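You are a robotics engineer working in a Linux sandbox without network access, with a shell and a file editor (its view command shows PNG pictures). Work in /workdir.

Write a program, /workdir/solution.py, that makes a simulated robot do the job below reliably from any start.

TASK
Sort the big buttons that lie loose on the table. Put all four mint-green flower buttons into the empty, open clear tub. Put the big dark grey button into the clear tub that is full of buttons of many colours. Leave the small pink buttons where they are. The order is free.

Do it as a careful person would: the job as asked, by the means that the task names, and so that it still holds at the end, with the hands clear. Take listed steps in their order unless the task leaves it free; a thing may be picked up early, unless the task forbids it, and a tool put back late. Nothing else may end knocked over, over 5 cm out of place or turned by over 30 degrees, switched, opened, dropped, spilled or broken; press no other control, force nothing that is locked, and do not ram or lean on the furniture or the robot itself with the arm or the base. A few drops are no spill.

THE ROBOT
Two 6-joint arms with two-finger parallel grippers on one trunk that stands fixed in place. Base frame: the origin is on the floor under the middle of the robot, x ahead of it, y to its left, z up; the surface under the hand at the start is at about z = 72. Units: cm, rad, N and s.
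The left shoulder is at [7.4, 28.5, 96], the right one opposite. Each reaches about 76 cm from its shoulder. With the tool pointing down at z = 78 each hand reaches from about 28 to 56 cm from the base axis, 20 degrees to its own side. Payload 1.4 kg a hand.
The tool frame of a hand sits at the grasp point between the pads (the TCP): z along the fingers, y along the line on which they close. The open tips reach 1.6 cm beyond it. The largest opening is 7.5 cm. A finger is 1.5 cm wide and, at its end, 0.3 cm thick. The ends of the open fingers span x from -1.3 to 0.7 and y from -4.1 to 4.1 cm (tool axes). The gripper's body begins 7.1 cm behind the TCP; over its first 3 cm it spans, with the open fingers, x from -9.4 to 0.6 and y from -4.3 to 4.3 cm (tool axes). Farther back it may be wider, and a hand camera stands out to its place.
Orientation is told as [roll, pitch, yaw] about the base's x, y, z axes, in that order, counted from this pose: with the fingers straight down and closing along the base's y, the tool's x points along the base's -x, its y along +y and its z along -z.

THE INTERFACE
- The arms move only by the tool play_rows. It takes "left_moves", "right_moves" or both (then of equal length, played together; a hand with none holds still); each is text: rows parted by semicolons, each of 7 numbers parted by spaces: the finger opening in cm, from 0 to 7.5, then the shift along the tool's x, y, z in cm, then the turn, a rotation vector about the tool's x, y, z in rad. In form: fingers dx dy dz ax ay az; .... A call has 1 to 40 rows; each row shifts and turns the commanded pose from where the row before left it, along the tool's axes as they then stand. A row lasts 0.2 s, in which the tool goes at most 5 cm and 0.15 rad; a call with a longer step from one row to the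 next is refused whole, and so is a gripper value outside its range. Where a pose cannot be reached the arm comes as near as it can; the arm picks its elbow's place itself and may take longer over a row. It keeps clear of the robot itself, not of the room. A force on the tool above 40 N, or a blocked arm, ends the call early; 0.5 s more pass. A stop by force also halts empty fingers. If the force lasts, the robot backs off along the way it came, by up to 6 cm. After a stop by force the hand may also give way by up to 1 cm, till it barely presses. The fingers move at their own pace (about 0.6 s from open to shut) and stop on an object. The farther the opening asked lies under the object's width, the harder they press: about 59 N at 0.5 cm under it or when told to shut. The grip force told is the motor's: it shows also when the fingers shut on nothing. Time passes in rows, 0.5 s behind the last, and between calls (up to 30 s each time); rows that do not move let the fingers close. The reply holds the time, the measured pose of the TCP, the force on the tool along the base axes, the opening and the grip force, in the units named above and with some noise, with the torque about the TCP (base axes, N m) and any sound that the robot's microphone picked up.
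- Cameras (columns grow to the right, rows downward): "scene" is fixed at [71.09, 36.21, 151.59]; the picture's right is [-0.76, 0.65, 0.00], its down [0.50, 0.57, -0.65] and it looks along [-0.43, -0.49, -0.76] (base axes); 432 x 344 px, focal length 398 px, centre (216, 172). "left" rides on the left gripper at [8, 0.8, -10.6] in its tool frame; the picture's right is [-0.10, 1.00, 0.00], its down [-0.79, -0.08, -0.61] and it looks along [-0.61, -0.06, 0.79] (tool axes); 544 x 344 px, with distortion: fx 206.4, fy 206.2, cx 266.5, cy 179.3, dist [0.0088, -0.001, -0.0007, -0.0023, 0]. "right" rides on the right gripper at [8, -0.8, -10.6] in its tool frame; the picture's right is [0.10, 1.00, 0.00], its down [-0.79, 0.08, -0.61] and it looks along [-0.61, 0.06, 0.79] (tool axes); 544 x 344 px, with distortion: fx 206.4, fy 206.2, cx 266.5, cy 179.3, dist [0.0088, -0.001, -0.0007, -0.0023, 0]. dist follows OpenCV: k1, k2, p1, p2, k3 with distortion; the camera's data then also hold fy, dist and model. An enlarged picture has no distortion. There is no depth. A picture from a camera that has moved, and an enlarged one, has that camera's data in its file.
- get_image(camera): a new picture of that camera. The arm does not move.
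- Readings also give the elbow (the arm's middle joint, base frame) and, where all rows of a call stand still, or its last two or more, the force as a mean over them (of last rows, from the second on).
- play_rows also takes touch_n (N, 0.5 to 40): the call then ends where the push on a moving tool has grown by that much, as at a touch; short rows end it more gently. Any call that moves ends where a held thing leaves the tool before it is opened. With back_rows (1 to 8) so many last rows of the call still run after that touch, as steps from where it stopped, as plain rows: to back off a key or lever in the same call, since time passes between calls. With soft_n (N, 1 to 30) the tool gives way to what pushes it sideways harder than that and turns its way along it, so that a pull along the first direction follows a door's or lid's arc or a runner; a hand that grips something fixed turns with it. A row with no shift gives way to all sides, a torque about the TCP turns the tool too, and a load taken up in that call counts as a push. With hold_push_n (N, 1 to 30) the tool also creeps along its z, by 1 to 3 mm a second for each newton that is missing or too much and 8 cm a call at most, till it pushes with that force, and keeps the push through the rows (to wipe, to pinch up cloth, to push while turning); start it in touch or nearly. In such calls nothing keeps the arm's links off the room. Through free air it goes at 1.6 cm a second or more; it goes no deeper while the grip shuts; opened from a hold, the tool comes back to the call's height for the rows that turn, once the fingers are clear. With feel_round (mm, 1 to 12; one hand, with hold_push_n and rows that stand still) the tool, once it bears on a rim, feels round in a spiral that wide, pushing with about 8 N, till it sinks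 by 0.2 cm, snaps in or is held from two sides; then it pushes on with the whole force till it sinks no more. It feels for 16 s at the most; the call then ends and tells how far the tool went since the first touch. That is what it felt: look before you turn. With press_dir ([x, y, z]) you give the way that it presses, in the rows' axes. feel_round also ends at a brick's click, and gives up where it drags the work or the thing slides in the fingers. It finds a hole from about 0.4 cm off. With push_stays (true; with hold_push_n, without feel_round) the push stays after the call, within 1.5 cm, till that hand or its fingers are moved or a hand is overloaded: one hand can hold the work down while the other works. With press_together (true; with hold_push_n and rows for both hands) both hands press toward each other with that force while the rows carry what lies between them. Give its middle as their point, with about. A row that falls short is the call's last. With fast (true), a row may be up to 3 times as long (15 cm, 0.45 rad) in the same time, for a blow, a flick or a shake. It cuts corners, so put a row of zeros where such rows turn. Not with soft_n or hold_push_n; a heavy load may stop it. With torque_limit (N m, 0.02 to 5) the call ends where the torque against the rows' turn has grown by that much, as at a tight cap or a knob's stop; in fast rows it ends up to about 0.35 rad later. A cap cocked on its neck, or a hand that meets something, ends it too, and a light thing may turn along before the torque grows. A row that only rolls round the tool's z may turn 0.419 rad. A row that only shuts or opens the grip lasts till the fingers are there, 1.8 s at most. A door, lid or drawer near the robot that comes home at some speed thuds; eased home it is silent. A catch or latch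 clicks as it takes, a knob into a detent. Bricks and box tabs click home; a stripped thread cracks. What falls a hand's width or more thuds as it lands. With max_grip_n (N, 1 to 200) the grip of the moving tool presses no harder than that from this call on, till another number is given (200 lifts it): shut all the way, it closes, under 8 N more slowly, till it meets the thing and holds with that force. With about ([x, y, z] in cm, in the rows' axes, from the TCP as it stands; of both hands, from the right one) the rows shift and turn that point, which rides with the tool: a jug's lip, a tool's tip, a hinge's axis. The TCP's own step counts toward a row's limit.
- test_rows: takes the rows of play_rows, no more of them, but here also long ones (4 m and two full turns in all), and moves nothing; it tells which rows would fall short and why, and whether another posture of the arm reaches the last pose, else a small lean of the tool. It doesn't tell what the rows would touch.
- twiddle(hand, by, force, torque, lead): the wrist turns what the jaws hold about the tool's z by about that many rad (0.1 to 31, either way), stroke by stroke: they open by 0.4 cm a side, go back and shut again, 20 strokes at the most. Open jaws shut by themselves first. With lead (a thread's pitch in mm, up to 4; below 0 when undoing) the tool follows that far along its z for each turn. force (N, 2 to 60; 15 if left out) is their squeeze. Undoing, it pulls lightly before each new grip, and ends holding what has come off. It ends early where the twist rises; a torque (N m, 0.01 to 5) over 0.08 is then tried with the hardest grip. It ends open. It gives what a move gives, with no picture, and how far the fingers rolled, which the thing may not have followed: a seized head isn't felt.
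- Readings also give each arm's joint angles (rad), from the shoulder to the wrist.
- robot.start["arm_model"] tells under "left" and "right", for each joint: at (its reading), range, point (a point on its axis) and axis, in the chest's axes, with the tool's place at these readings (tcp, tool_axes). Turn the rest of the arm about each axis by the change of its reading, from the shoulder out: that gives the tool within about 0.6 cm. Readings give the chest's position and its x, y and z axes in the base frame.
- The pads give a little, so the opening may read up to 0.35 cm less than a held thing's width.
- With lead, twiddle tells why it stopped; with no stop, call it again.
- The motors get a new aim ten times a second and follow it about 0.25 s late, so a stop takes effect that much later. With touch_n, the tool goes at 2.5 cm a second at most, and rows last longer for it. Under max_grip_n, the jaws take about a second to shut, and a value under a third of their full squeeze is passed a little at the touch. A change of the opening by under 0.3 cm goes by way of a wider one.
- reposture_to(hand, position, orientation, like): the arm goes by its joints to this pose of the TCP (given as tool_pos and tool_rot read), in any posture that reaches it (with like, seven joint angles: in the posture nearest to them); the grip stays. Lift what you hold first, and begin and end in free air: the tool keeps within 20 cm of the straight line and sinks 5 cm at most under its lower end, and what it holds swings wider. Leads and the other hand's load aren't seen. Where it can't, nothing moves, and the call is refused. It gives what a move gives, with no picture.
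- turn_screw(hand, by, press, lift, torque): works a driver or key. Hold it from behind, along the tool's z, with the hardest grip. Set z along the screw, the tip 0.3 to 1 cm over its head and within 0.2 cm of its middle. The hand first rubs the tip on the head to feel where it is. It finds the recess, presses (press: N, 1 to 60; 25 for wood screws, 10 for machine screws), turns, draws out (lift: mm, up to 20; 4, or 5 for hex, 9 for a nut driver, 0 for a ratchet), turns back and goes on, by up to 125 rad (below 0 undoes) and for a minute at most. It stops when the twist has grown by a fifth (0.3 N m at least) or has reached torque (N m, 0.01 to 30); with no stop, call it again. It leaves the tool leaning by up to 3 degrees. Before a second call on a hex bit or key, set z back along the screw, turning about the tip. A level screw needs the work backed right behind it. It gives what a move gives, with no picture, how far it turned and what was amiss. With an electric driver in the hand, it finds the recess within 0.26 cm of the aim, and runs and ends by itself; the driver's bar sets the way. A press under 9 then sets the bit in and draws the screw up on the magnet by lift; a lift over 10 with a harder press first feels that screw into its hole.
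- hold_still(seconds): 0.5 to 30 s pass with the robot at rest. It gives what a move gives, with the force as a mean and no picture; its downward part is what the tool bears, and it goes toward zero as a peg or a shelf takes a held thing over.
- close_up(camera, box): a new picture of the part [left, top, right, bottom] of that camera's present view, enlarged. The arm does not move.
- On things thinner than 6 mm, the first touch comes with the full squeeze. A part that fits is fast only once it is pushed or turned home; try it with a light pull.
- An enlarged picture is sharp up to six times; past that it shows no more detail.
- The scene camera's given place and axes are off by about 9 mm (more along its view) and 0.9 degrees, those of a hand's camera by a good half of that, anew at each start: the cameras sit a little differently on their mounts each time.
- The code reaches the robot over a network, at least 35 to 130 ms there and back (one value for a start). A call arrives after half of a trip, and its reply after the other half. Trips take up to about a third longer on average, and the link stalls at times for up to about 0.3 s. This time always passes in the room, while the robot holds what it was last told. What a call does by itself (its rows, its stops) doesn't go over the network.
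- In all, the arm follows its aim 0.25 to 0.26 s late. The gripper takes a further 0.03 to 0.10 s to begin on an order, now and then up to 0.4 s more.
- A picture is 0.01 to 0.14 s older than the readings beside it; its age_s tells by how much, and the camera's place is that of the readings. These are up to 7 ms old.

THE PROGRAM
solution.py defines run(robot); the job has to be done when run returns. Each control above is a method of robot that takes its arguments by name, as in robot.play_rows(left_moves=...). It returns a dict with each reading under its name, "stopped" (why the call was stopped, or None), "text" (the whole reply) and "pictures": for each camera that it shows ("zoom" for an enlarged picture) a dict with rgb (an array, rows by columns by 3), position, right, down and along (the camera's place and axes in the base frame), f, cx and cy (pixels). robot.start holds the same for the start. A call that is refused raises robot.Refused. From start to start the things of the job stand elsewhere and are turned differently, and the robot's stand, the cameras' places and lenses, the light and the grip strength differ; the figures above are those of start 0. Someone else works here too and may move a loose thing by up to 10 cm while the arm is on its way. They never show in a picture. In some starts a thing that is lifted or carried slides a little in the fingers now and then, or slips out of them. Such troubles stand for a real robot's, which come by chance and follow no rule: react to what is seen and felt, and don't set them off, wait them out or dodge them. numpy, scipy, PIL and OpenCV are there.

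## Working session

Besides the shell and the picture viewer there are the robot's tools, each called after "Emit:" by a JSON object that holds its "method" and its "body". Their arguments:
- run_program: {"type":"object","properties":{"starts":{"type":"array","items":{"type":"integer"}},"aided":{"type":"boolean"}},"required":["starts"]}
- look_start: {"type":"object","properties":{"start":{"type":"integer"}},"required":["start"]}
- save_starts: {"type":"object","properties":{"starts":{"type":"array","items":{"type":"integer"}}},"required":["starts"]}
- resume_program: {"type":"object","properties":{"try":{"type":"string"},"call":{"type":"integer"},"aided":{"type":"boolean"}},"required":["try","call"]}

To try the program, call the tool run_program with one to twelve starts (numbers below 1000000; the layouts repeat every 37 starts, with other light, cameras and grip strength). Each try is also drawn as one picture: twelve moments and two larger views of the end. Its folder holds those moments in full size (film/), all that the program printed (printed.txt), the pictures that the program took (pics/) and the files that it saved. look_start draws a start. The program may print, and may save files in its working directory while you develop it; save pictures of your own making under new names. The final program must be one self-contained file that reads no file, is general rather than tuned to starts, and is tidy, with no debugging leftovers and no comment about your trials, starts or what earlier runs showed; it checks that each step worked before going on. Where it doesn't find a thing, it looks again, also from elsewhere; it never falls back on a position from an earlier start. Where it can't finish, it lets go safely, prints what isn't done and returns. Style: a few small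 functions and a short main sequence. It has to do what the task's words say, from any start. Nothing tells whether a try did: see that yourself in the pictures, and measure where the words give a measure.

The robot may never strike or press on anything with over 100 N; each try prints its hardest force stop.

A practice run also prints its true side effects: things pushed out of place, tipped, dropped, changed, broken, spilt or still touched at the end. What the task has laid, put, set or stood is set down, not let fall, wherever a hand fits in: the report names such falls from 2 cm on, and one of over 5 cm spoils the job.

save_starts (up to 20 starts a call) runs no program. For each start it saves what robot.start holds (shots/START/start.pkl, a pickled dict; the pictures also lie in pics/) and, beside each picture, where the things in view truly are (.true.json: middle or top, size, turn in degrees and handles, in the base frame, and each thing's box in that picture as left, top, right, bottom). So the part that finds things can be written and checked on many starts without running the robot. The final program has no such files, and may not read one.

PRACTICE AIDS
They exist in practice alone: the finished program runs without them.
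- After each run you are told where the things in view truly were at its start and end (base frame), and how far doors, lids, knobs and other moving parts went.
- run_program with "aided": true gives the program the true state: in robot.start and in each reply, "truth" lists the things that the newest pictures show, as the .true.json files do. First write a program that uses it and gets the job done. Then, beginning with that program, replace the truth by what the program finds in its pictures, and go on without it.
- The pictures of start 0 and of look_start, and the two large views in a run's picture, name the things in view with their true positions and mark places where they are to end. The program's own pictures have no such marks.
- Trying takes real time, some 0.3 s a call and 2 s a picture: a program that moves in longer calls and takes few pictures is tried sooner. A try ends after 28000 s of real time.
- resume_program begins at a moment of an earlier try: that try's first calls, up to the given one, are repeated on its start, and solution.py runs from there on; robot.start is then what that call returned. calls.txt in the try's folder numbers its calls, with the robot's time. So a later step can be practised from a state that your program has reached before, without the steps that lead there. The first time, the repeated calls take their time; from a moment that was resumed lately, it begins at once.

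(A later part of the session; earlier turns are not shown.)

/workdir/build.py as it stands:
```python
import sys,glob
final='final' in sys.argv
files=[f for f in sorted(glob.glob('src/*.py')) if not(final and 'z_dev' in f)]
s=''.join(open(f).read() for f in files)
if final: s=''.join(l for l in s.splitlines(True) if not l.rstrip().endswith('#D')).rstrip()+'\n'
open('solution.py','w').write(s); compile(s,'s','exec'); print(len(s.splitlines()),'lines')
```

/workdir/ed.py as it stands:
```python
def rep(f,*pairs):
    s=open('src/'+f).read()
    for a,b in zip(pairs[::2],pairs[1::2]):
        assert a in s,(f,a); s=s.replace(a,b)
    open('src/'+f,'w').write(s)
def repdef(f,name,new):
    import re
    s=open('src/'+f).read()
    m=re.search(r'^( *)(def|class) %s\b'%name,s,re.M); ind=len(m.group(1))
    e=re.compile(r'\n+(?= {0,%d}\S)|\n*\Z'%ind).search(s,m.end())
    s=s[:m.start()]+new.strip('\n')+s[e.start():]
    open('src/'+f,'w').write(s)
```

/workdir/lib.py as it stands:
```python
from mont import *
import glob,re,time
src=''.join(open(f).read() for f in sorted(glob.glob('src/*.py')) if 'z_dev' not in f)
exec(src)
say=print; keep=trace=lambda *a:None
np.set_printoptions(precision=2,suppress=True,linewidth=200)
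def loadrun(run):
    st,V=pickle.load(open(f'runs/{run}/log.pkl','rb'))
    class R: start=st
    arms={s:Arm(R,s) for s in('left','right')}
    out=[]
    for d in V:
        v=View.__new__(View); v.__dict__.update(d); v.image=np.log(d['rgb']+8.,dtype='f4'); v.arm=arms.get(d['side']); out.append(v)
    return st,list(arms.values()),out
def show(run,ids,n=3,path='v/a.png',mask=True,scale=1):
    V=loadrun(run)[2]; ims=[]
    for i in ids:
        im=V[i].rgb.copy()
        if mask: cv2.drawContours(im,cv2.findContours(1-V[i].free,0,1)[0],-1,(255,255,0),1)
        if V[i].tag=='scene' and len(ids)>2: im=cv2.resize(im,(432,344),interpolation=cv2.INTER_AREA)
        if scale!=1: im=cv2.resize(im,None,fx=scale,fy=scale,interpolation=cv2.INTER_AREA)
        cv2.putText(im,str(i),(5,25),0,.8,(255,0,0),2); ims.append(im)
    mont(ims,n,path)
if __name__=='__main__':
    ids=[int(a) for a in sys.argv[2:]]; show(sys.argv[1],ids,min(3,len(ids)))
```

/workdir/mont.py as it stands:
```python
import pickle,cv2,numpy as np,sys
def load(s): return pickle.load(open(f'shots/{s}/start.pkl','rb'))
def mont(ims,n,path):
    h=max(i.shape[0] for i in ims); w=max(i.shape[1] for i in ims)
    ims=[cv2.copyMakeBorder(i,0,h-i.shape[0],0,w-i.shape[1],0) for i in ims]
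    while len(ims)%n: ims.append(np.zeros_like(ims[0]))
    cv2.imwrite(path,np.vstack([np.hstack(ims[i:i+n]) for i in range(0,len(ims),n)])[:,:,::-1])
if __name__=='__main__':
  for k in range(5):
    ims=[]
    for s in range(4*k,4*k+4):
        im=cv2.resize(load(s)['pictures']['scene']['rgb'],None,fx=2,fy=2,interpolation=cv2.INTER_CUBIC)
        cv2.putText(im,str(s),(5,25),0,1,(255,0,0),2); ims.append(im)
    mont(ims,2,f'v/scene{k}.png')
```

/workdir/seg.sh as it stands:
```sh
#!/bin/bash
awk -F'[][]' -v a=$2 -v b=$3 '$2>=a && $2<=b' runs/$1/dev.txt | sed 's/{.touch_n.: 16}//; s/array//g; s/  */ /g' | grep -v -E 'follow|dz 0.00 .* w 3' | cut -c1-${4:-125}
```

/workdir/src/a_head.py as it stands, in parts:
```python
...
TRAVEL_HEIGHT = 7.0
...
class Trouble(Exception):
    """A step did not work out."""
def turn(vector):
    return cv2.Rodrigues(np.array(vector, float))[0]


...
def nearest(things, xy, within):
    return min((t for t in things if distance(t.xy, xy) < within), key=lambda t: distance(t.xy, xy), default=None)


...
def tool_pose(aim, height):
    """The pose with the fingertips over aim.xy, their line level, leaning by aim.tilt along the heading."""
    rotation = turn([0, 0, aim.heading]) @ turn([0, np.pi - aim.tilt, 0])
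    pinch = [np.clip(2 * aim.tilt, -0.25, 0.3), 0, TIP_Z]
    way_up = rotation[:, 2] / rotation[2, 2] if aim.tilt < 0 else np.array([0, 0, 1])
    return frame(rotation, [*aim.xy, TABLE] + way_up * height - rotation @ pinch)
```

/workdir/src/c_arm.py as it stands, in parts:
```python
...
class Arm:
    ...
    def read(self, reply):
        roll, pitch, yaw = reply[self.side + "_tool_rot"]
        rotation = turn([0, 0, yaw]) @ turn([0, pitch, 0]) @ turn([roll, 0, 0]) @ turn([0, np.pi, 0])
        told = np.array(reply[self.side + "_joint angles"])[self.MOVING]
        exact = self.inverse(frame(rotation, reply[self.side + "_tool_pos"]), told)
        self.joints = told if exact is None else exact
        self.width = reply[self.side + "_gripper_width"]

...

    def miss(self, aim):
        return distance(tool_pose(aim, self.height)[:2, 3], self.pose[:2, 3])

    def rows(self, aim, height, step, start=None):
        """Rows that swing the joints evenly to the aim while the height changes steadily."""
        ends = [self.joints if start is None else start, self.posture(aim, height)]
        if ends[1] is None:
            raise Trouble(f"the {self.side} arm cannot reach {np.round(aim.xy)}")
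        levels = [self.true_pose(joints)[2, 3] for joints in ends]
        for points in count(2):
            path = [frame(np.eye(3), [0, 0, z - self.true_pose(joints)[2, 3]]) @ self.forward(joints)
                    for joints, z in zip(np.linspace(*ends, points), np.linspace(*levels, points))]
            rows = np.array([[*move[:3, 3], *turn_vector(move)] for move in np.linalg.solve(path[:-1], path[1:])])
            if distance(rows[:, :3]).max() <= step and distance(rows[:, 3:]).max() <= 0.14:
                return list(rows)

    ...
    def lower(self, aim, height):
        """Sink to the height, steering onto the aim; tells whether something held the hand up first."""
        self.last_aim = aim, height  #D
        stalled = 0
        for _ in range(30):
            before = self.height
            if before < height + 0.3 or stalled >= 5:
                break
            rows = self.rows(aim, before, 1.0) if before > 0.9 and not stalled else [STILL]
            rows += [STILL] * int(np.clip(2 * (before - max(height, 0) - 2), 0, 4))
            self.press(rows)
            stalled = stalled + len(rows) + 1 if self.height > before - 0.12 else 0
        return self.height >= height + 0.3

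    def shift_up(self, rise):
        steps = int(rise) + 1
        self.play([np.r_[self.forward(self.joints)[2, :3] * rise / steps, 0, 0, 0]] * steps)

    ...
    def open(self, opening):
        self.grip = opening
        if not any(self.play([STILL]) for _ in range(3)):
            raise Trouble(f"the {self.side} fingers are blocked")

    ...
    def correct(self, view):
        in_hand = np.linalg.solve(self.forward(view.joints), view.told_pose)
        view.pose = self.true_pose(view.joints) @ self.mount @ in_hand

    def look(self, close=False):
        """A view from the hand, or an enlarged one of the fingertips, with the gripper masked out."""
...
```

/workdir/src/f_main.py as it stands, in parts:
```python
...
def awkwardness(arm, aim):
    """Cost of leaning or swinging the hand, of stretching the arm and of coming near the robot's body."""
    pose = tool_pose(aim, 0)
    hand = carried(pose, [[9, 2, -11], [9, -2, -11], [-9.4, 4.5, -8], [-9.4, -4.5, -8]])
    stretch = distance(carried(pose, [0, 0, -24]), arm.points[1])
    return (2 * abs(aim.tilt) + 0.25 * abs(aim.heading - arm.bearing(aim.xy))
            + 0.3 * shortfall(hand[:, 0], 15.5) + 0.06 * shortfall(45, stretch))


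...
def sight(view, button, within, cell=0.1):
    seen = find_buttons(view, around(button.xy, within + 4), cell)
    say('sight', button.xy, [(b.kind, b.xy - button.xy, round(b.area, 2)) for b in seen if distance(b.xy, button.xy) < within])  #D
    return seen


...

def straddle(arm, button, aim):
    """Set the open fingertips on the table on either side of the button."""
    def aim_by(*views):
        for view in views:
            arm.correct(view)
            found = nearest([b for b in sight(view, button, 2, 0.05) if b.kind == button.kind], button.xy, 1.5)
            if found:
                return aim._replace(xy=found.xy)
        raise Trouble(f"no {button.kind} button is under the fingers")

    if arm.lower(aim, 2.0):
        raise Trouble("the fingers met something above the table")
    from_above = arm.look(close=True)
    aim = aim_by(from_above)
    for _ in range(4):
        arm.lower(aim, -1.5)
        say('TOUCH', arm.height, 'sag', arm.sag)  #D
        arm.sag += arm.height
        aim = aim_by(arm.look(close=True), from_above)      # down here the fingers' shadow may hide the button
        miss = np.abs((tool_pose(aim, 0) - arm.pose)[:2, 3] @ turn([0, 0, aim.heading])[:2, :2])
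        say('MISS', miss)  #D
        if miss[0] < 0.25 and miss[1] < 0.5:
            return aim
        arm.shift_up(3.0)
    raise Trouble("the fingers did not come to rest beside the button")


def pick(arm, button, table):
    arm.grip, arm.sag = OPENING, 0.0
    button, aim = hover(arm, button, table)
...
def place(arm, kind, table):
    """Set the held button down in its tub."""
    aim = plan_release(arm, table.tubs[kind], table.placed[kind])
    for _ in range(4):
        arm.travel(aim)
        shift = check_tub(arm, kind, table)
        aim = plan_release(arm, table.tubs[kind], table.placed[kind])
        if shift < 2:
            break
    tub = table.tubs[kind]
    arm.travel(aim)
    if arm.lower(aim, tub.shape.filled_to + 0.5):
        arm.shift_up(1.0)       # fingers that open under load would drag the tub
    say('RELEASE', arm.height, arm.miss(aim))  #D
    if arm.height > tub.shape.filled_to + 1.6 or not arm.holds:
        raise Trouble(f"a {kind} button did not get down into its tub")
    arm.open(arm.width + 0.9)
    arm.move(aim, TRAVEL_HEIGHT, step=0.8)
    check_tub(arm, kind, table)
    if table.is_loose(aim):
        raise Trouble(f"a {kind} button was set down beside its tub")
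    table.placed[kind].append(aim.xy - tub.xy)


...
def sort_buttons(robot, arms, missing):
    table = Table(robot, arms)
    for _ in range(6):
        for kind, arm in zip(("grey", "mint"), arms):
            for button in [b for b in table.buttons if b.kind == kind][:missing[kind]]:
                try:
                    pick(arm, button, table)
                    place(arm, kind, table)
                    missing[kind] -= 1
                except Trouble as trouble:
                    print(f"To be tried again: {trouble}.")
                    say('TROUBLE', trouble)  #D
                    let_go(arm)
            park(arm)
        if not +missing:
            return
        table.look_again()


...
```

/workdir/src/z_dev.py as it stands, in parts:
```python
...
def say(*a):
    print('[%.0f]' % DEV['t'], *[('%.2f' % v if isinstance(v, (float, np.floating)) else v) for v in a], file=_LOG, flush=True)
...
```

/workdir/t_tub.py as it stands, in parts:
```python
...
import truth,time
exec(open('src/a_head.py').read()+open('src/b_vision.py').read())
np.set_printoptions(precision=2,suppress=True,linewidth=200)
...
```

```bash
cd /workdir && grep -B9 'met something' runs/013_start23/dev.txt | cut -c1-120; python3 - <<'EOF'
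import sys; sys.path.insert(0,'/workdir')
from lib import *
V=loadrun('013_start25')[2]
for i in (21,22,23,24,25,26): print(i,V[i].joints)
EOF
./seg.sh 013_start25 138 156 90 | grep -v -E 'view|sight'
```

```text
[522]     test right hand would fall short: row 1, 2, 3, 4, 5, 6, 7 (row 1: the arm would meet the robot's body; short b
[522]     test right hand would fall short: row 4, 5, 6, 7 (row 4: the arm would meet the robot's body; short by 0.3 cm 
[522] grasp plan [19.44  4.07] swing 0.00 tilt -0.15 cost 1.40
[524]     r 3 dz 0.70 h 7.08 err [-0.08  0.06] [ 0.3 -0.2 -0.4] w 3.12 F [-3.4, -6.5, 0.6]   
[527]     r 9 dz 0.00 h 7.08 err [-0.1   0.04] [ 0.3 -0.2 -0.3] w 3.12 F [-2.3, -5.3, 0.0]   
[528]     r 6 dz 0.07 h 5.51 err [-0.35  0.08] [-0.1 -0.3 -0. ] w 3.12 F [-0.1, 0.8, 1.0] P  
[530]     r 5 dz 0.09 h 4.76 err [-0.25  0.06] [-0.1 -0.1  0.1] w 3.12 F [0.6, 0.7, 1.2] P  
[530]     r 3 dz 0.08 h 4.76 err [-0.25  0.06] [-0.1 -0.1  0.1] w 3.12 F [-0.1, 0.6, 1.7] P  
[531]     r 3 dz 0.00 h 4.76 err [-0.24  0.06] [-0.1 -0.1  0.1] w 3.12 F [0.2, 0.0, 2.0] P  
[531] TROUBLE the fingers met something above the table
21 [ 0.55  1.17  0.66  0.92  1.59 -0.04]
22 [ 0.56  1.07  1.12  0.44  1.59 -0.05]
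23 [ 0.56  1.1   1.12  0.39  1.59 -0.04]
24 [ 0.56  1.1   1.12  0.4   1.59 -0.04]
25 [ 0.56  1.06  1.2   0.34  1.59 -0.04]
26 [ 0.56  1.04  1.19  0.38  1.59 -0.04]
[139] grasp plan [54.01 -2.11] swing 0.00 tilt 0.45 cost 0.90
[142] r 2 dz 0.72 h 5.56 err [ 0.05 -0.29] [0.4 1.5 0.4] w 3.13 F [12.4, 7.2, -1.5] 
[145] r 4 dz 0.21 h 5.01 err [-0.17 -0.06] [ 0.1 -0.7 0.1] w 3.13 F [0.7, 0.4, 0.3] P 
[147] r 4 dz 0.07 h 4.47 err [-0.15 0.04] [-0.2 -0.7 -0.2] w 3.13 F [-3.4, -3.1, 1.8] P 
[148] r 2 dz 0.08 h 3.70 err [-0.07 0.04] [-0.2 -0. -0.1] w 3.13 F [-3.4, -2.0, 0.4] P 
[149] r 2 dz 0.11 h 3.24 err [-0.19 0.05] [-0.1 -0.4 -0.1] w 3.13 F [-3.8, -2.6, 2.1] P 
[150] r 2 dz 0.05 h 2.74 err [-0.13 0.05] [-0.1 -0.4 -0.1] w 3.13 F [0.1, 1.2, 1.1] P 
[151] r 2 dz 0.08 h 1.72 err [0.21 0.04] [ 0.1 0.6 -0.2] w 3.13 F [-5.4, -3.3, 1.1] P 
[152] r 2 dz 0.24 h 1.32 err [-0.2 -0.06] [ 0.1 -0.1 0.1] w 3.13 F [-1.7, -0.7, 0.7] P 
[153] r 2 dz 0.04 h 0.83 err [-0.18 -0.01] [ 0.1 -0.2 0.1] w 3.13 F [0.1, -0.6, 1.1] P 
```

```bash
cd /workdir && cat > e1.py <<'EOF'
from ed import *
repdef('c_arm.py','rise','''
    def rise(self, height=TRAVEL_HEIGHT):
        for _ in range(4):
            if self.height < height - 1.0:
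                self.shift_up(height - self.height)
''')
rep('c_arm.py','''        stalled = 0
''','''        stalled = -3        # the joints' friction takes up the first rows
''','stalled >= 5','stalled >= 4','before > 0.9 and not stalled','before > 0.9 and stalled <= 0')
rep('a_head.py','np.clip(2 * aim.tilt, -0.25, 0.3)','np.clip(aim.tilt, -0.5, 0.5)')
rep('f_main.py','(2 * abs(aim.tilt) + 0.25','(1.5 * abs(aim.tilt) + 3 * aim.tilt ** 2 + 0.25')
repdef('f_main.py','straddle','''
def straddle(arm, button, aim):
    """Set the open fingertips on the table on either side of the button."""
    def place_in(*views):
        for view in views:
            arm.correct(view)
            found = nearest([b for b in sight(view, button, 2, 0.05) if b.kind == button.kind], button.xy, 1.8)
            if found:
                return found.xy
        raise Trouble(f"no {button.kind} button is under the fingers")

    if arm.lower(aim, 2.0):
        raise Trouble("the fingers met something above the table")
    from_above = arm.look(close=True)
    aim = aim._replace(xy=place_in(from_above))
    for tolerance in (0.25, 0.3, 0.35, 0.45):
        arm.lower(aim, -1.5)
        say('TOUCH', arm.height, 'sag', arm.sag)  #D
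        arm.sag += arm.height
        xy = place_in(arm.look(close=True), from_above)     # down here the fingers' shadow may hide the button
        drift = (arm.pose - tool_pose(aim, 0))[:2, 3]
        along, across = np.abs((aim.xy + drift - xy) @ turn([0, 0, aim.heading])[:2, :2])
        say('MISS', np.array([along, across]), 'drift', drift)  #D
        if along < tolerance and across < 0.5:
            return aim
        arm.rise(2.8)
        aim = aim._replace(xy=xy - 0.6 * drift)
    raise Trouble("the fingers did not come to rest beside the button")
''')
rep('f_main.py',"say('RELEASE', arm.height, arm.miss(aim))","say('RELEASE', arm.height)",'''    for _ in range(6):
        for kind, arm''','''    for _ in range(9):
        for kind, arm''')
s=open('src/c_arm.py').read(); a=s.index('    def miss('); b=s.index('    def rows('); open('src/c_arm.py','w').write(s[:a]+s[b:])
EOF
python3 e1.py && python3 build.py
```

```text
842 lines
```

Emit:
{"method": "run_program", "body": {"starts": [23,25,42,46,52,58]}}

```text
start 23: the program ran to its end; ended at 415 s after 333 calls; force stops 0; side effects: none; picture: runs/014_start23/film.png
truly, at the start (base frame, cm): 18 mm spare flower button middle [24.6, -2.8, 72.2], turned -153.0 degrees; sorting tub middle [42.2, -15.4, 74.0], turned 145.0 degrees; 18 mm spare flower button middle [20.7, 3.9, 72.2], turned 179.0 degrees; 18 mm spare flower button middle [36.7, -1.3, 72.2], turned -27.0 degrees; 18 mm spare flower button middle [20.4, -29.6, 72.2], turned 164.0 degrees; 18 mm spare button middle [37.7, 33.9, 72.2], turned 68.0 degrees; mixed button tub top [34.5, 9.4, 72.2], turned 174.0 degrees; mixed button tub middle [34.5, 9.4, 74.3], turned 174.0 degrees; 12.5 mm domed button middle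 [31.7, 9.8, 73.2], turned 106.0 degrees; 10 mm button middle [31.8, 11.2, 72.9], turned 127.0 degrees; 15 mm flower button middle [33.6, 10.7, 72.9], turned -153.0 degrees; 15 mm domed button middle [32.0, 9.1, 73.0], turned -49.0 degrees; 15 mm flower button middle [35.0, 11.8, 73.0], turned -174.0 degrees; 15 mm flower button middle [31.3, 7.7, 73.0], turned -155.0 degrees; 12.5 mm button middle [35.4, 10.5, 73.1], turned -65.0 degrees; 12.5 mm flower button middle [33.0, 10.5, 72.8], turned 146.0 degrees
truly, at the end (base frame, cm): 18 mm spare flower button middle [40.6, -17.9, 72.4], turned -151.0 degrees; sorting tub middle [42.2, -15.4, 74.0], turned 145.0 degrees; 18 mm spare flower button middle [43.1, -14.2, 72.4], turned 84.0 degrees; 18 mm spare flower button middle [41.6, -16.3, 72.4], turned 93.0 degrees; 18 mm spare flower button middle [41.7, -15.0, 72.6], turned 47.0 degrees; 18 mm spare button middle [33.1, 9.5, 73.5], turned 55.0 degrees; mixed button tub top [34.5, 9.4, 72.2], turned 174.0 degrees; shirt button tub lid middle [53.0, -44.0, 75.9], turned -82.0 degrees; 11 mm shirt button middle [51.2, -42.6, 72.4], turned -86.0 degrees; 11 mm shirt button middle [51.4, -43.9, 72.4], turned -8.0 degrees; sorting tub lid middle [48.5, -32.5, 72.3], turned -6.0 degrees; shirt button tub middle [53.0, -44.0, 74.0], turned -82.0 degrees; 11 mm shirt button middle [52.8, -44.1, 72.4], turned -24.0 degrees; 11 mm shirt button middle [53.1, -42.7, 72.4], turned -90.0 degrees; 15 mm domed button middle [32.6, 15.2, 72.5], turned -118.0 degrees; 10 mm button middle [34.4, 15.1, 72.6], turned 108.0 degrees
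All big buttons are sorted.

start 25: the program ran to its end; ended at 561 s after 395 calls; force stops 0; side effects: none; picture: runs/014_start25/film.png
truly, at the start (base frame, cm): 18 mm spare flower button middle [54.2, -2.0, 72.2], turned 134.0 degrees; sorting tub middle [42.4, -14.9, 74.0], turned 29.0 degrees; 18 mm spare flower button middle [37.1, -1.7, 72.2], turned 68.0 degrees; 18 mm spare flower button middle [27.4, -20.6, 72.2], turned 12.0 degrees; 18 mm spare flower button middle [33.7, -32.3, 72.2], turned -39.0 degrees; 18 mm spare button middle [32.5, 29.1, 72.2], turned 120.0 degrees; mixed button tub top [40.0, 8.4, 72.2], turned -115.0 degrees; 12.5 mm flower button middle [35.4, 7.0, 72.8], turned 29.0 degrees; 15 mm button middle [35.5, 9.3, 72.8], turned 26.0 degrees; 15 mm domed button middle [33.8, 8.5, 72.5], turned -48.0 degrees; 15 mm domed button middle [35.1, 8.1, 72.7], turned 62.0 degrees; 12.5 mm button middle [36.1, 8.0, 72.8], turned -75.0 degrees; mixed button tub middle [40.0, 8.4, 74.3], turned -115.0 degrees; 10 mm button middle [34.6, 10.2, 72.6], turned 179.0 degrees; 10 mm button middle [37.4, 6.4, 72.9], turned -162.0 degrees; 15 mm flower button middle [37.2, 8.8, 72.8], turned 80.0 degrees
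truly, at the end (base frame, cm): 18 mm spare flower button middle [42.1, -13.7, 72.7], turned 70.0 degrees; sorting tub middle [42.4, -14.9, 74.0], turned 29.0 degrees; 18 mm spare flower button middle [41.3, -15.5, 72.4], turned 125.0 degrees; 18 mm spare flower button middle [41.8, -13.6, 72.4], turned -77.0 degrees; 18 mm spare flower button middle [42.9, -16.3, 72.4], turned 85.0 degrees; 18 mm spare button middle [39.9, 8.4, 73.5], turned 85.0 degrees; mixed button tub top [40.0, 8.4, 72.2], turned -115.0 degrees; shirt button tub lid middle [58.0, -44.0, 75.9], turned -82.0 degrees; sorting tub lid middle [53.5, -32.5, 72.3], turned -6.0 degrees; shirt button tub middle [58.0, -44.0, 74.0], turned -82.0 degrees; scale tare button middle [53.7, -67.0, 73.9], slid to -0.0 (shut 0.0, open 0.2); thread spool middle [47.0, -76.0, 74.1], turned -90.0 degrees; 12.5 mm flower button middle [35.9, 13.3, 72.7], turned -34.0 degrees
truly, parts that move: scale tare button slides from 0 (shut) to 2 (open) mm: -0 at the start, -0 to -0 on the way, -0 at the end
To be tried again: no mint button is under the fingers.
All big buttons are sorted.

start 42: the program ran to its end; ended at 520 s after 380 calls; force stops 0; side effects: none; picture: runs/014_start42/film.png
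truly, at the start (base frame, cm): 18 mm spare flower button middle [48.4, -10.5, 72.2], turned 13.0 degrees; sorting tub middle [38.1, -20.8, 74.0], turned 135.0 degrees; 18 mm spare flower button middle [32.6, -9.7, 72.2], turned 70.0 degrees; 18 mm spare flower button middle [29.3, -23.1, 72.2], turned -115.0 degrees; 18 mm spare flower button middle [26.8, -33.5, 72.2], turned -30.0 degrees; 18 mm spare button middle [36.7, 17.0, 72.2], turned -2.0 degrees; mixed button tub top [42.2, 5.2, 72.2], turned 7.0 degrees; 15 mm flower button middle [39.1, 6.2, 73.0], turned 106.0 degrees; 15 mm button middle [39.3, 3.6, 72.8], turned -158.0 degrees; 15 mm flower button middle [39.6, 0.5, 73.1], turned 44.0 degrees; 12.5 mm flower button middle [39.3, 5.1, 72.8], turned 168.0 degrees; 15 mm flower button middle [39.5, 2.6, 72.7], turned 49.0 degrees; 12.5 mm button middle [39.0, 8.7, 72.9], turned 77.0 degrees; 15 mm flower button middle [38.9, 7.8, 72.7], turned 38.0 degrees; 15 mm button middle [40.3, 4.7, 73.0], turned -17.0 degrees; 12.5 mm button middle [39.9, 7.3, 72.9], turned 76.0 degrees
truly, at the end (base frame, cm): 18 mm spare flower button middle [36.7, -22.3, 72.4], turned 31.0 degrees; sorting tub middle [38.2, -20.8, 74.0], turned 135.0 degrees; 18 mm spare flower button middle [37.8, -20.5, 72.4], turned -15.0 degrees; 18 mm spare flower button middle [37.9, -20.9, 72.7], turned 30.0 degrees; 18 mm spare flower button middle [38.7, -19.1, 72.5], turned -65.0 degrees; 18 mm spare button middle [40.5, 3.6, 73.4], turned -4.0 degrees; mixed button tub top [42.2, 5.2, 72.2], turned 7.0 degrees; shirt button tub lid middle [58.0, -44.0, 75.9], turned -82.0 degrees; sorting tub lid middle [53.5, -32.5, 72.3], turned -6.0 degrees; shirt button tub middle [58.0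, -44.0, 74.0], turned -82.0 degrees
truly, parts that move: scale tare button slides from 0 (shut) to 2 (open) mm: -0 at the start, -0 to -0 on the way, -0 at the end
To be tried again: the fingers met something above the table.
All big buttons are sorted.

start 46: the program ran to its end; ended at 431 s after 313 calls; force stops 0; side effects: none; picture: runs/014_start46/film.png
truly, at the start (base frame, cm): 18 mm spare flower button middle [47.9, -14.3, 72.2], turned -147.0 degrees; sorting tub middle [35.4, -31.4, 74.0], turned 47.0 degrees; 18 mm spare flower button middle [31.0, -19.5, 72.2], turned 112.0 degrees; 18 mm spare flower button middle [39.9, -16.5, 72.2], turned 19.0 degrees; 18 mm spare flower button middle [34.5, -45.1, 72.2], turned 161.0 degrees; 18 mm spare button middle [59.2, 16.0, 72.2], turned 29.0 degrees; mixed button tub top [38.2, 9.4, 72.2], turned -177.0 degrees; 15 mm button middle [36.1, 3.7, 72.7], turned -8.0 degrees; 15 mm button middle [35.4, 4.8, 72.7], turned 94.0 degrees; 12.5 mm domed button middle [36.6, 5.2, 73.0], turned -1.0 degrees; 15 mm flower button middle [35.3, 7.3, 73.0], turned -146.0 degrees; 12.5 mm domed button middle [36.4, 5.8, 72.8], turned -32.0 degrees; 15 mm flower button middle [37.6, 4.4, 72.8], turned 123.0 degrees; 12.5 mm button middle [37.4, 3.7, 72.4], turned 17.0 degrees; 10 mm button middle [37.6, 5.6, 72.7], turned 163.0 degrees; 12.5 mm domed button middle [35.4, 9.4, 73.2], turned 115.0 degrees
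truly, at the end (base frame, cm): 18 mm spare flower button middle [33.7, -30.0, 72.4], turned 152.0 degrees; sorting tub middle [35.4, -31.4, 74.0], turned 47.0 degrees; 18 mm spare flower button middle [34.9, -30.6, 72.7], turned 44.0 degrees; 18 mm spare flower button middle [35.2, -31.5, 72.4], turned 47.0 degrees; 18 mm spare flower button middle [35.8, -32.7, 72.6], turned -121.0 degrees; 18 mm spare button middle [37.9, 10.2, 73.5], turned -113.0 degrees; mixed button tub top [38.2, 9.4, 72.2], turned -177.0 degrees; 15 mm domed button middle [35.5, 14.9, 72.5], turned -110.0 degrees; 10 mm button middle [37.3, 15.0, 72.6], turned 116.0 degrees; 15 mm flower button middle [35.4, 13.9, 72.4], turned -4.0 degrees; 12.5 mm flower button middle [38.6, 15.1, 72.6], turned -148.0 degrees; 15 mm domed button middle [35.7, 13.6, 72.7], turned 0.0 degrees; 15 mm button middle [36.9, 13.8, 72.8], turned -37.0 degrees; 12.5 mm button middle [37.2, 14.3, 72.4], turned 135.0 degrees; 12.5 mm flower button middle [34.9, 12.8, 72.8], turned -33.0 degrees; 12.5 mm flower button middle [38.4, 14.3, 72.4], turned -48.0 degrees
All big buttons are sorted.

start 52: the program ran to its end; ended at 533 s after 401 calls; force stops 0; side effects: none; picture: runs/014_start52/film.png
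truly, at the start (base frame, cm): 18 mm spare flower button middle [59.2, -10.9, 72.2], turned 124.0 degrees; sorting tub middle [44.5, -17.6, 74.0], turned 27.0 degrees; 18 mm spare flower button middle [53.5, -3.2, 72.2], turned -47.0 degrees; 18 mm spare flower button middle [32.1, -14.7, 72.2], turned 129.0 degrees; 18 mm spare flower button middle [37.0, -28.0, 72.2], turned 70.0 degrees; 18 mm spare button middle [44.0, 24.8, 72.2], turned -108.0 degrees; mixed button tub top [42.4, 7.7, 72.2], turned 71.0 degrees; 12.5 mm domed button middle [36.5, 8.5, 72.6], turned -140.0 degrees; 12.5 mm button middle [38.0, 8.6, 72.9], turned 73.0 degrees; 15 mm domed button middle [37.2, 9.1, 72.6], turned -113.0 degrees; 12.5 mm button middle [37.8, 6.4, 72.9], turned 141.0 degrees; 15 mm flower button middle [38.0, 10.1, 72.8], turned 11.0 degrees; 15 mm domed button middle [37.8, 7.7, 72.7], turned 174.0 degrees; 15 mm button middle [37.9, 11.8, 72.7], turned -120.0 degrees; 12.5 mm button middle [37.4, 10.5, 72.4], turned -95.0 degrees; 12.5 mm domed button middle [39.1, 10.7, 73.0], turned -113.0 degrees
truly, at the end (base frame, cm): 18 mm spare flower button middle [43.0, -16.8, 72.7], turned 168.0 degrees; sorting tub middle [44.5, -17.6, 74.0], turned 27.0 degrees; 18 mm spare flower button middle [44.1, -17.6, 72.4], turned -62.0 degrees; 18 mm spare flower button middle [43.2, -15.6, 72.4], turned 58.0 degrees; 18 mm spare flower button middle [44.8, -18.9, 72.6], turned -160.0 degrees; 18 mm spare button middle [42.2, 7.5, 73.4], turned -127.0 degrees; mixed button tub top [42.4, 7.7, 72.2], turned 71.0 degrees
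To be tried again: no mint button is under the fingers.
All big buttons are sorted.

start 58: the program ran to its end; ended at 409 s after 281 calls; force stops 0; side effects: none; picture: runs/014_start58/film.png
truly, at the start (base frame, cm): 18 mm spare flower button middle [51.5, -2.3, 72.2], turned 77.0 degrees; sorting tub middle [23.1, -22.6, 74.0], turned 8.0 degrees; 18 mm spare flower button middle [21.5, 1.2, 72.2], turned 104.0 degrees; 18 mm spare flower button middle [35.6, -8.4, 72.2], turned -43.0 degrees; 18 mm spare flower button middle [31.2, -20.7, 72.2], turned -33.0 degrees; 18 mm spare button middle [33.0, 21.8, 72.2], turned -160.0 degrees; mixed button tub top [33.8, 12.3, 72.2], turned 88.0 degrees; 12.5 mm button middle [29.8, 9.6, 72.9], turned 159.0 degrees; 12.5 mm flower button middle [28.5, 9.6, 72.7], turned 88.0 degrees; 10 mm button middle [28.0, 9.5, 72.6], turned -8.0 degrees; 12.5 mm button middle [29.3, 11.8, 72.9], turned 90.0 degrees; 15 mm flower button middle [32.3, 9.3, 73.0], turned -173.0 degrees; 12.5 mm button middle [31.3, 10.4, 72.9], turned 157.0 degrees; 15 mm flower button middle [30.8, 9.4, 72.7], turned 119.0 degrees; mixed button tub middle [33.8, 12.3, 74.3], turned 88.0 degrees; 12.5 mm domed button middle [28.0, 11.3, 72.6], turned -122.0 degrees
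truly, at the end (base frame, cm): 18 mm spare flower button middle [23.4, -24.1, 72.4], turned -176.0 degrees; sorting tub middle [23.1, -22.6, 74.0], turned 8.0 degrees; 18 mm spare flower button middle [22.9, -20.6, 72.6], turned -25.0 degrees; 18 mm spare flower button middle [23.0, -21.9, 72.4], turned -164.0 degrees; 18 mm spare button middle [33.6, 12.0, 73.3], turned 144.0 degrees; mixed button tub top [33.8, 12.3, 72.2], turned 88.0 degrees; shirt button tub lid middle [53.0, -39.0, 75.9], turned -82.0 degrees; thread spool middle [42.0, -71.0, 74.1], turned -90.0 degrees; 15 mm button middle [29.4, 15.4, 72.7], turned -1.0 degrees; 15 mm button middle [28.2, 14.8, 72.7], turned -102.0 degrees; 15 mm flower button middle [31.9, 15.4, 73.0], turned 119.0 degrees; 15 mm button middle [32.0, 15.4, 72.7], turned 17.0 degrees; shirt button tub middle [53.0, -39.0, 74.0], turned -82.0 degrees; 12.5 mm button middle [31.6, 15.4, 72.4], turned 141.0 degrees; 12.5 mm domed button middle [29.8, 14.2, 73.0], turned -96.0 degrees; 12.5 mm domed button middle [30.4, 14.4, 72.8], turned -126.0 degrees
truly, parts that move: scale tare button slides from 0 (shut) to 2 (open) mm: -0 at the start, -0 to -0 on the way, -0 at the end
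All big buttons are sorted.
```

```bash
cd /workdir && ls && wc -l src/* && cat src/a_head.py src/b_vision.py
```

```text
assoc.pkl
build.py
camerr.py
e1.py
ed.py
errmodel.py
fin.py
lib.py
mont.py
pics
probe_lib.py
runs
seg.sh
sh2.py
shots
solution.py
src
start0
t1.py
t2.py
t3.py
t4.py
t5.py
t6.py
t_col.py
t_fp.py
t_tub.py
tr.py
truth.py
tubgeo.py
v
vis.py
vis_old.py
x_push.py
   93 src/a_head.py
  172 src/b_vision.py
  178 src/c_arm.py
   68 src/d_calib.py
   79 src/e_table.py
  218 src/f_main.py
   34 src/z_dev.py
  842 total
"""Sort the loose big buttons: mint flowers into the empty tub, the grey one into the full tub.

Lengths are in cm and angles in rad. Places are in the base frame unless said otherwise,
and a "height" is that of the fingertips above the table.
"""
from collections import Counter, namedtuple
from itertools import count, product

import cv2
import numpy as np
from scipy import ndimage
from scipy.cluster.hierarchy import fclusterdata
from scipy.optimize import least_squares

Shape = namedtuple("Shape", "rim floor height filled_to")
Tub = namedtuple("Tub", "shape xy angle fit speckle")
Button = namedtuple("Button", "kind xy area")
Aim = namedtuple("Aim", "xy heading tilt")

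TABLE = 72.0
BUTTON_Z = TABLE + 0.2
AREA = np.array([[10.0, -58.0], [70.0, 48.0]])      # the part of the table that the arms reach
WANTED = {"mint": 4, "grey": 1}
BUTTON_AREA = {"mint": 2.1, "grey": 2.5, "pink": 1.0}
TUB_SHAPE = {"mint": Shape(rim=(10.9, 7.9), floor=(9.1, 6.1), height=4.0, filled_to=0.2),
             "grey": Shape(rim=(14.5, 9.3), floor=(12.6, 7.4), height=4.6, filled_to=1.3)}

TRAVEL_HEIGHT = 7.0
STILL = np.zeros(6)
OPENING = 3.1
TIP_Z = 1.6
# Cross sections of a finger: distance from its tip, tool x of its sloping edge, thickness.
FINGER = [(0, -0.55, 0.25), (0.5, -1.0, 0.3), (2.6, -2.85, 0.65), (3.4, -3.55, 1.0), (4.0, -4.1, 1.25),
          (4.6, -4.65, 1.5), (5.2, -5.3, 1.8), (5.8, -6.3, 2.1), (6.8, -9.4, 2.6)]
FINGER_BACK = 0.6                                   # tool x of its straight edge


class Trouble(Exception):
    """A step did not work out."""


def turn(vector):
    return cv2.Rodrigues(np.array(vector, float))[0]


def turn_vector(matrix):
    return cv2.Rodrigues(np.array(matrix[:3, :3]))[0].ravel()


def frame(rotation, position):
    matrix = np.eye(4)
    matrix[:3, :3], matrix[:3, 3] = rotation, position
    return matrix


def carried(pose, points):
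    return np.asarray(points) @ pose[:3, :3].T + pose[:3, 3]


def distance(a, b=0):
    return np.linalg.norm(np.subtract(a, b), axis=-1)


def around(xy, radius):
    return np.array([np.subtract(xy, radius), np.add(xy, radius)])


def nearest(things, xy, within):
    return min((t for t in things if distance(t.xy, xy) < within), key=lambda t: distance(t.xy, xy), default=None)


def outline_distance(xy, size, angle):
    """Signed distance from a tub's rounded outline about the origin; negative inside."""
    corner = 0.19 * size[1]
    beyond = np.abs(xy @ turn([0, 0, angle])[:2, :2]) - np.divide(size, 2) + corner
    return distance(np.maximum(beyond, 0)) + np.minimum(beyond.max(-1), 0) - corner


def finger_points(opening, sides=(-1, 1)):
    """Points on the fingers, in the tool frame."""
    return np.array([[x, side * (opening / 2 + out), TIP_Z - up]
                     for side in sides for up, front, thickness in FINGER
                     for x in np.linspace(front, FINGER_BACK, 4) for out in (0, thickness)])


def tool_pose(aim, height):
    """The pose with the fingertips over aim.xy, their line level, leaning by aim.tilt along the heading."""
    rotation = turn([0, 0, aim.heading]) @ turn([0, np.pi - aim.tilt, 0])
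    pinch = [np.clip(aim.tilt, -0.5, 0.5), 0, TIP_Z]
    way_up = rotation[:, 2] / rotation[2, 2] if aim.tilt < 0 else np.array([0, 0, 1])
    return frame(rotation, [*aim.xy, TABLE] + way_up * height - rotation @ pinch)


# ---------------------------------------------------------------- seeing

class View:
    """An undistorted picture, in log brightness, with the camera that took it."""

    def __init__(self, picture):
        self.told_pose = frame(np.transpose([picture[k] for k in ("right", "down", "along")]), picture["position"])
        self.pose = self.told_pose
        self.lens = np.array([[picture["f"], 0, picture["cx"]],
                              [0, picture.get("fy", picture["f"]), picture["cy"]], [0, 0, 1]])
        rgb = np.ascontiguousarray(picture["rgb"])
        if "dist" in picture:
            maps = cv2.initUndistortRectifyMap(self.lens, np.array(picture["dist"], float), None,
                                               self.lens, rgb.shape[1::-1], cv2.CV_32FC1)
            rgb = cv2.remap(rgb, *maps, cv2.INTER_CUBIC, borderMode=cv2.BORDER_REPLICATE)
        self.image = np.log(rgb + 8.0, dtype=np.float32)
        self.free = np.ones(rgb.shape[:2], np.uint8)
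        self.arm = self.joints = None

    def pixel(self, points):
        rays = carried(np.linalg.inv(self.pose), points) @ self.lens.T
        return rays[..., :2] / np.maximum(rays[..., 2:], 1e-3)

    def on_table(self, pixels):
        rays = np.c_[pixels, np.ones(len(pixels))] @ (self.pose[:3, :3] @ np.linalg.inv(self.lens)).T
        return self.pose[:2, 3] + rays[:, :2] * (BUTTON_Z - self.pose[2, 3]) / rays[:, 2:]

    def hide(self, points):
        hull = cv2.convexHull(np.int32(np.clip(self.pixel(points), -9999, 9999)))
        cv2.fillConvexPoly(self.free, hull, 0)

    def plan(self, box, z, cell):
        """The box of the level plane at z as seen from above, and which of its cells are in sight."""
        x, y = np.meshgrid(*(np.arange(low, high, cell) for low, high in np.transpose(box)))
        pixels = np.float32(np.clip(self.pixel(np.dstack([x, y, np.full_like(x, z)])), -9, 9999))
        image = cv2.remap(self.image, pixels, None, cv2.INTER_LINEAR, borderMode=cv2.BORDER_REPLICATE)
        return image, cv2.remap(self.free, pixels, None, cv2.INTER_NEAREST) > 0


def blur(image, sigma):
    return cv2.GaussianBlur(np.float32(image), (0, 0), sigma)


def sharp_scene(robot, zoom=2.5):
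    """The scene camera's view, pieced together from enlarged pictures where it shows the work area."""
    view = View(robot.get_image(camera="scene")["pictures"]["scene"])
    size = np.array(view.free.shape[::-1])
    area = view.pixel([[x, y, TABLE] for x, y in product(*np.linspace(*(AREA + [[6], [-6]]), 20).T)])
    view.image = cv2.resize(view.image, None, fx=zoom, fy=zoom, interpolation=cv2.INTER_CUBIC)
    view.free = np.ones(view.image.shape[:2], np.uint8)
    view.lens = [[zoom, 0, (zoom - 1) / 2], [0, zoom, (zoom - 1) / 2], [0, 0, 1]] @ view.lens
    for corner in product(np.linspace(0, 1 - 1 / zoom, 3), repeat=2):
        low, high = np.round(size * corner), np.round(size * corner + size / zoom)
        if ((area > low) & (area < high)).all(1).any():
            tile = View(robot.close_up(camera="scene", box=[int(v) for v in (*low, *high)])["pictures"]["zoom"])
            fade = np.minimum(ndimage.distance_transform_cdt(np.pad(tile.free[3:-3, 3:-3], 3)) / 30, 1)
            image, fade = (cv2.warpPerspective(np.float32(part), view.lens @ np.linalg.inv(tile.lens),
                                               view.free.shape[::-1]) for part in (tile.image, fade))
            bright = (fade > 0.5) & (image[..., 1] >= np.median(tile.image[..., 1]))
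            image += np.median((view.image - image)[bright], axis=0)
            view.image += fade[..., None] * (image - view.image)
    return view


def contrast(view, box, cell):
    """The table from above, as each colour's difference from the table's own."""
    image, seen = view.plan(box, BUTTON_Z, cell)
    if not seen.any():
        return 0 * image, seen
    plain = ndimage.minimum_filter(seen, 2 * int(0.4 / cell) + 1)
    step = int(0.8 / cell)
    closest = ndimage.distance_transform_edt(~plain[::step, ::step], return_distances=False, return_indices=True)
    table = ndimage.median_filter(blur(image, 1.5)[::step, ::step][tuple(closest)], (9, 9, 1))
    return blur(image - cv2.resize(table, seen.shape[::-1]), 0.8), seen


def round_patches(mask, cell):
    """The middle and the area of each roughly round patch of the mask."""
    disc = cv2.getStructuringElement(cv2.MORPH_ELLIPSE, (int(0.45 / cell) | 1,) * 2)
    mask = ndimage.binary_fill_holes(cv2.morphologyEx(np.uint8(mask), cv2.MORPH_CLOSE, disc))
    mask = cv2.morphologyEx(np.uint8(mask), cv2.MORPH_OPEN, disc)
    for contour in cv2.findContours(mask, cv2.RETR_EXTERNAL, cv2.CHAIN_APPROX_SIMPLE)[0]:
        m = cv2.moments(cv2.convexHull(contour))
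        if np.hypot(m["mu20"] - m["mu02"], 2 * m["mu11"]) < 0.3 * (m["mu20"] + m["mu02"]):
            yield np.array([m["m10"], m["m01"]]) / m["m00"] * cell, ((np.sqrt(m["m00"]) + 0.6) * cell) ** 2


def find_buttons(view, box=AREA, cell=0.1):
    """Round patches of a button's colour and size that stand out from plain surroundings."""
    change, seen = contrast(view, box, cell)
    red, green, blue = np.moveaxis(change, 2, 0)
    dark, tint = -change.mean(2), np.ptp(change, axis=2)
    odd = seen & ((tint > 0.25) | (dark > 0.8))
    xy = np.dstack(np.indices(seen.shape)[::-1]) * cell
    found = []
    for kind, strength, levels in (("pink", red - green, (0.5, 0.25)),
                                   ("mint", np.minimum(green - red, 1.6 * (blue - red)), (0.3, 0.2, 0.12, 0.07)),
                                   ("grey", dark - 3 * np.maximum(np.abs(green - red) - 0.15, 0), (1, 0.75, 0.5, 0.3))):
        patches = [(abs(np.log(area / BUTTON_AREA[kind])), middle, area, level) for level in levels
                   for middle, area in round_patches((strength > level) & seen, cell)]
        for wrong_size, middle, area, level in sorted(patches, key=lambda patch: patch[0]):
            if wrong_size < 0.4 and not nearest(found, box[0] + middle, 1.0):
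                away = distance(xy, middle)
                ring, core = (away > 1.3) & (away < 2.2), np.percentile(strength[away < 0.7], 70)
                if seen[away < 0.8].all() and core > 1.6 * levels[-1] and \
                        (odd | seen & (strength > 0.6 * core))[ring].mean() < 0.3:
                    found.append(Button(kind, box[0] + middle, area))
    return found


def edges(view, box, z, cell):
    """Edges in the plane at z, as (cos, sin) of twice their normal's angle, and how speckled each place is."""
    image, seen = view.plan(box, z, cell)
    layers = np.dstack([blur(image.mean(2), 0.06 / cell), blur(image[..., 0] - image[..., 1], 0.12 / cell)])
    dy, dx = np.gradient(layers, cell, axis=(0, 1))
    tensor = np.dstack([(dx * dx - dy * dy).sum(2), 2 * (dx * dy).sum(2), (dx * dx + dy * dy).sum(2)])
    seen = ndimage.minimum_filter(seen, 2 * int(0.4 / cell) + 1)
    tensor = blur(tensor * seen[..., None], 0.1 / cell)
    grain = 4 * np.percentile(tensor[..., 2][seen], 35) + 0.002 if seen.any() else 1
    wide = blur(tensor, 0.2 / cell)
    speckle = wide[..., 2] - np.hypot(wide[..., 0], wide[..., 1])
    return tensor[..., :2] / (tensor[..., 2:] + grain), speckle / (wide[..., 2] + 4 * grain)


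def clutter(view, xy, radius, cell):
    """How thickly sharp edges, which shadows do not have, lie on the table around the button at xy."""
    image, seen = view.plan(around(xy, radius), BUTTON_Z, cell)
    sharp = np.abs(blur(image.mean(2), 0.8) - blur(image.mean(2), 2)) > 0.016
    away = distance(np.dstack(np.indices(seen.shape)) * cell, radius)
    return blur(sharp & ndimage.minimum_filter(seen, 13) & (away > 1.6), 0.4 / cell)


def match_outline(field, size, angle, cell):
    """How well the edges in field follow the outline, for each place of its middle."""
    steps = np.arange(-int(9 / cell), int(9 / cell) + 1) * cell
    away = outline_distance(np.dstack(np.meshgrid(steps, steps)), size, angle)
    ny, nx = np.gradient(away, cell)
    weight = np.exp(-(away / 0.16) ** 2)
    return sum(cv2.filter2D(field[..., i].copy(), -1, weight * part / weight.sum(), borderType=cv2.BORDER_CONSTANT)
               for i, part in enumerate([nx * nx - ny * ny, 2 * nx * ny]))


def find_tubs(view, shape, box=AREA, cell=0.2):
    """Places where the picture shows a rim of this shape above its floor."""
    rim, _ = edges(view, box, TABLE + shape.height - 0.1, cell / 2)
    floor, speckle = edges(view, box, TABLE + 0.1, cell / 2)
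    rim, floor, speckle = (blur(field, 0.7)[::2, ::2] for field in (rim, floor, speckle))
    angles = np.radians(np.arange(0, 180, 4))
    fits = np.dstack([match_outline(rim, shape.rim, a, cell) + match_outline(floor, shape.floor, a, cell)
                      for a in angles]) / 2
    best = fits.max(2)
    xy = box[0] + np.dstack(np.indices(best.shape)[::-1]) * cell
    tubs = []
    for peak in zip(*np.nonzero((best == ndimage.maximum_filter(best, int(8 / cell))) & (best > 0.25))):
        angle = angles[fits[peak].argmax()]
        inside = outline_distance(xy - xy[peak], shape.floor, angle) < -0.8
        tubs.append(Tub(shape, xy[peak], angle, best[peak], speckle[inside].mean()))
    return tubs


def find_fingertips(views):
    """The fingertips' corners in the tool frame, and the pixels where one hand's pictures show them."""
    brightness = np.percentile([view.image.mean(2) for view in views], 70, axis=0)
    corners = np.array([[FINGER_BACK - 0.05, side * (OPENING / 2 + 0.12), TIP_Z - 0.02] for side in (-1, 1)])
    view, pixels = views[0], []
    for u, v in np.int32(view.pixel(carried(view.arm.true_pose(view.joints), corners))) - 20:
        window = cv2.resize(np.exp(brightness[v:v + 40, u:u + 40]), None, fx=5, fy=5, interpolation=cv2.INTER_CUBIC)
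        rows, columns = np.nonzero(window < np.percentile(window, [3, 60]).mean())
        pixels.append([u + columns[rows < rows.min() + 5].mean() / 5 - 0.4, v + rows.min() / 5 - 0.5])
    return corners, np.array(pixels)
```

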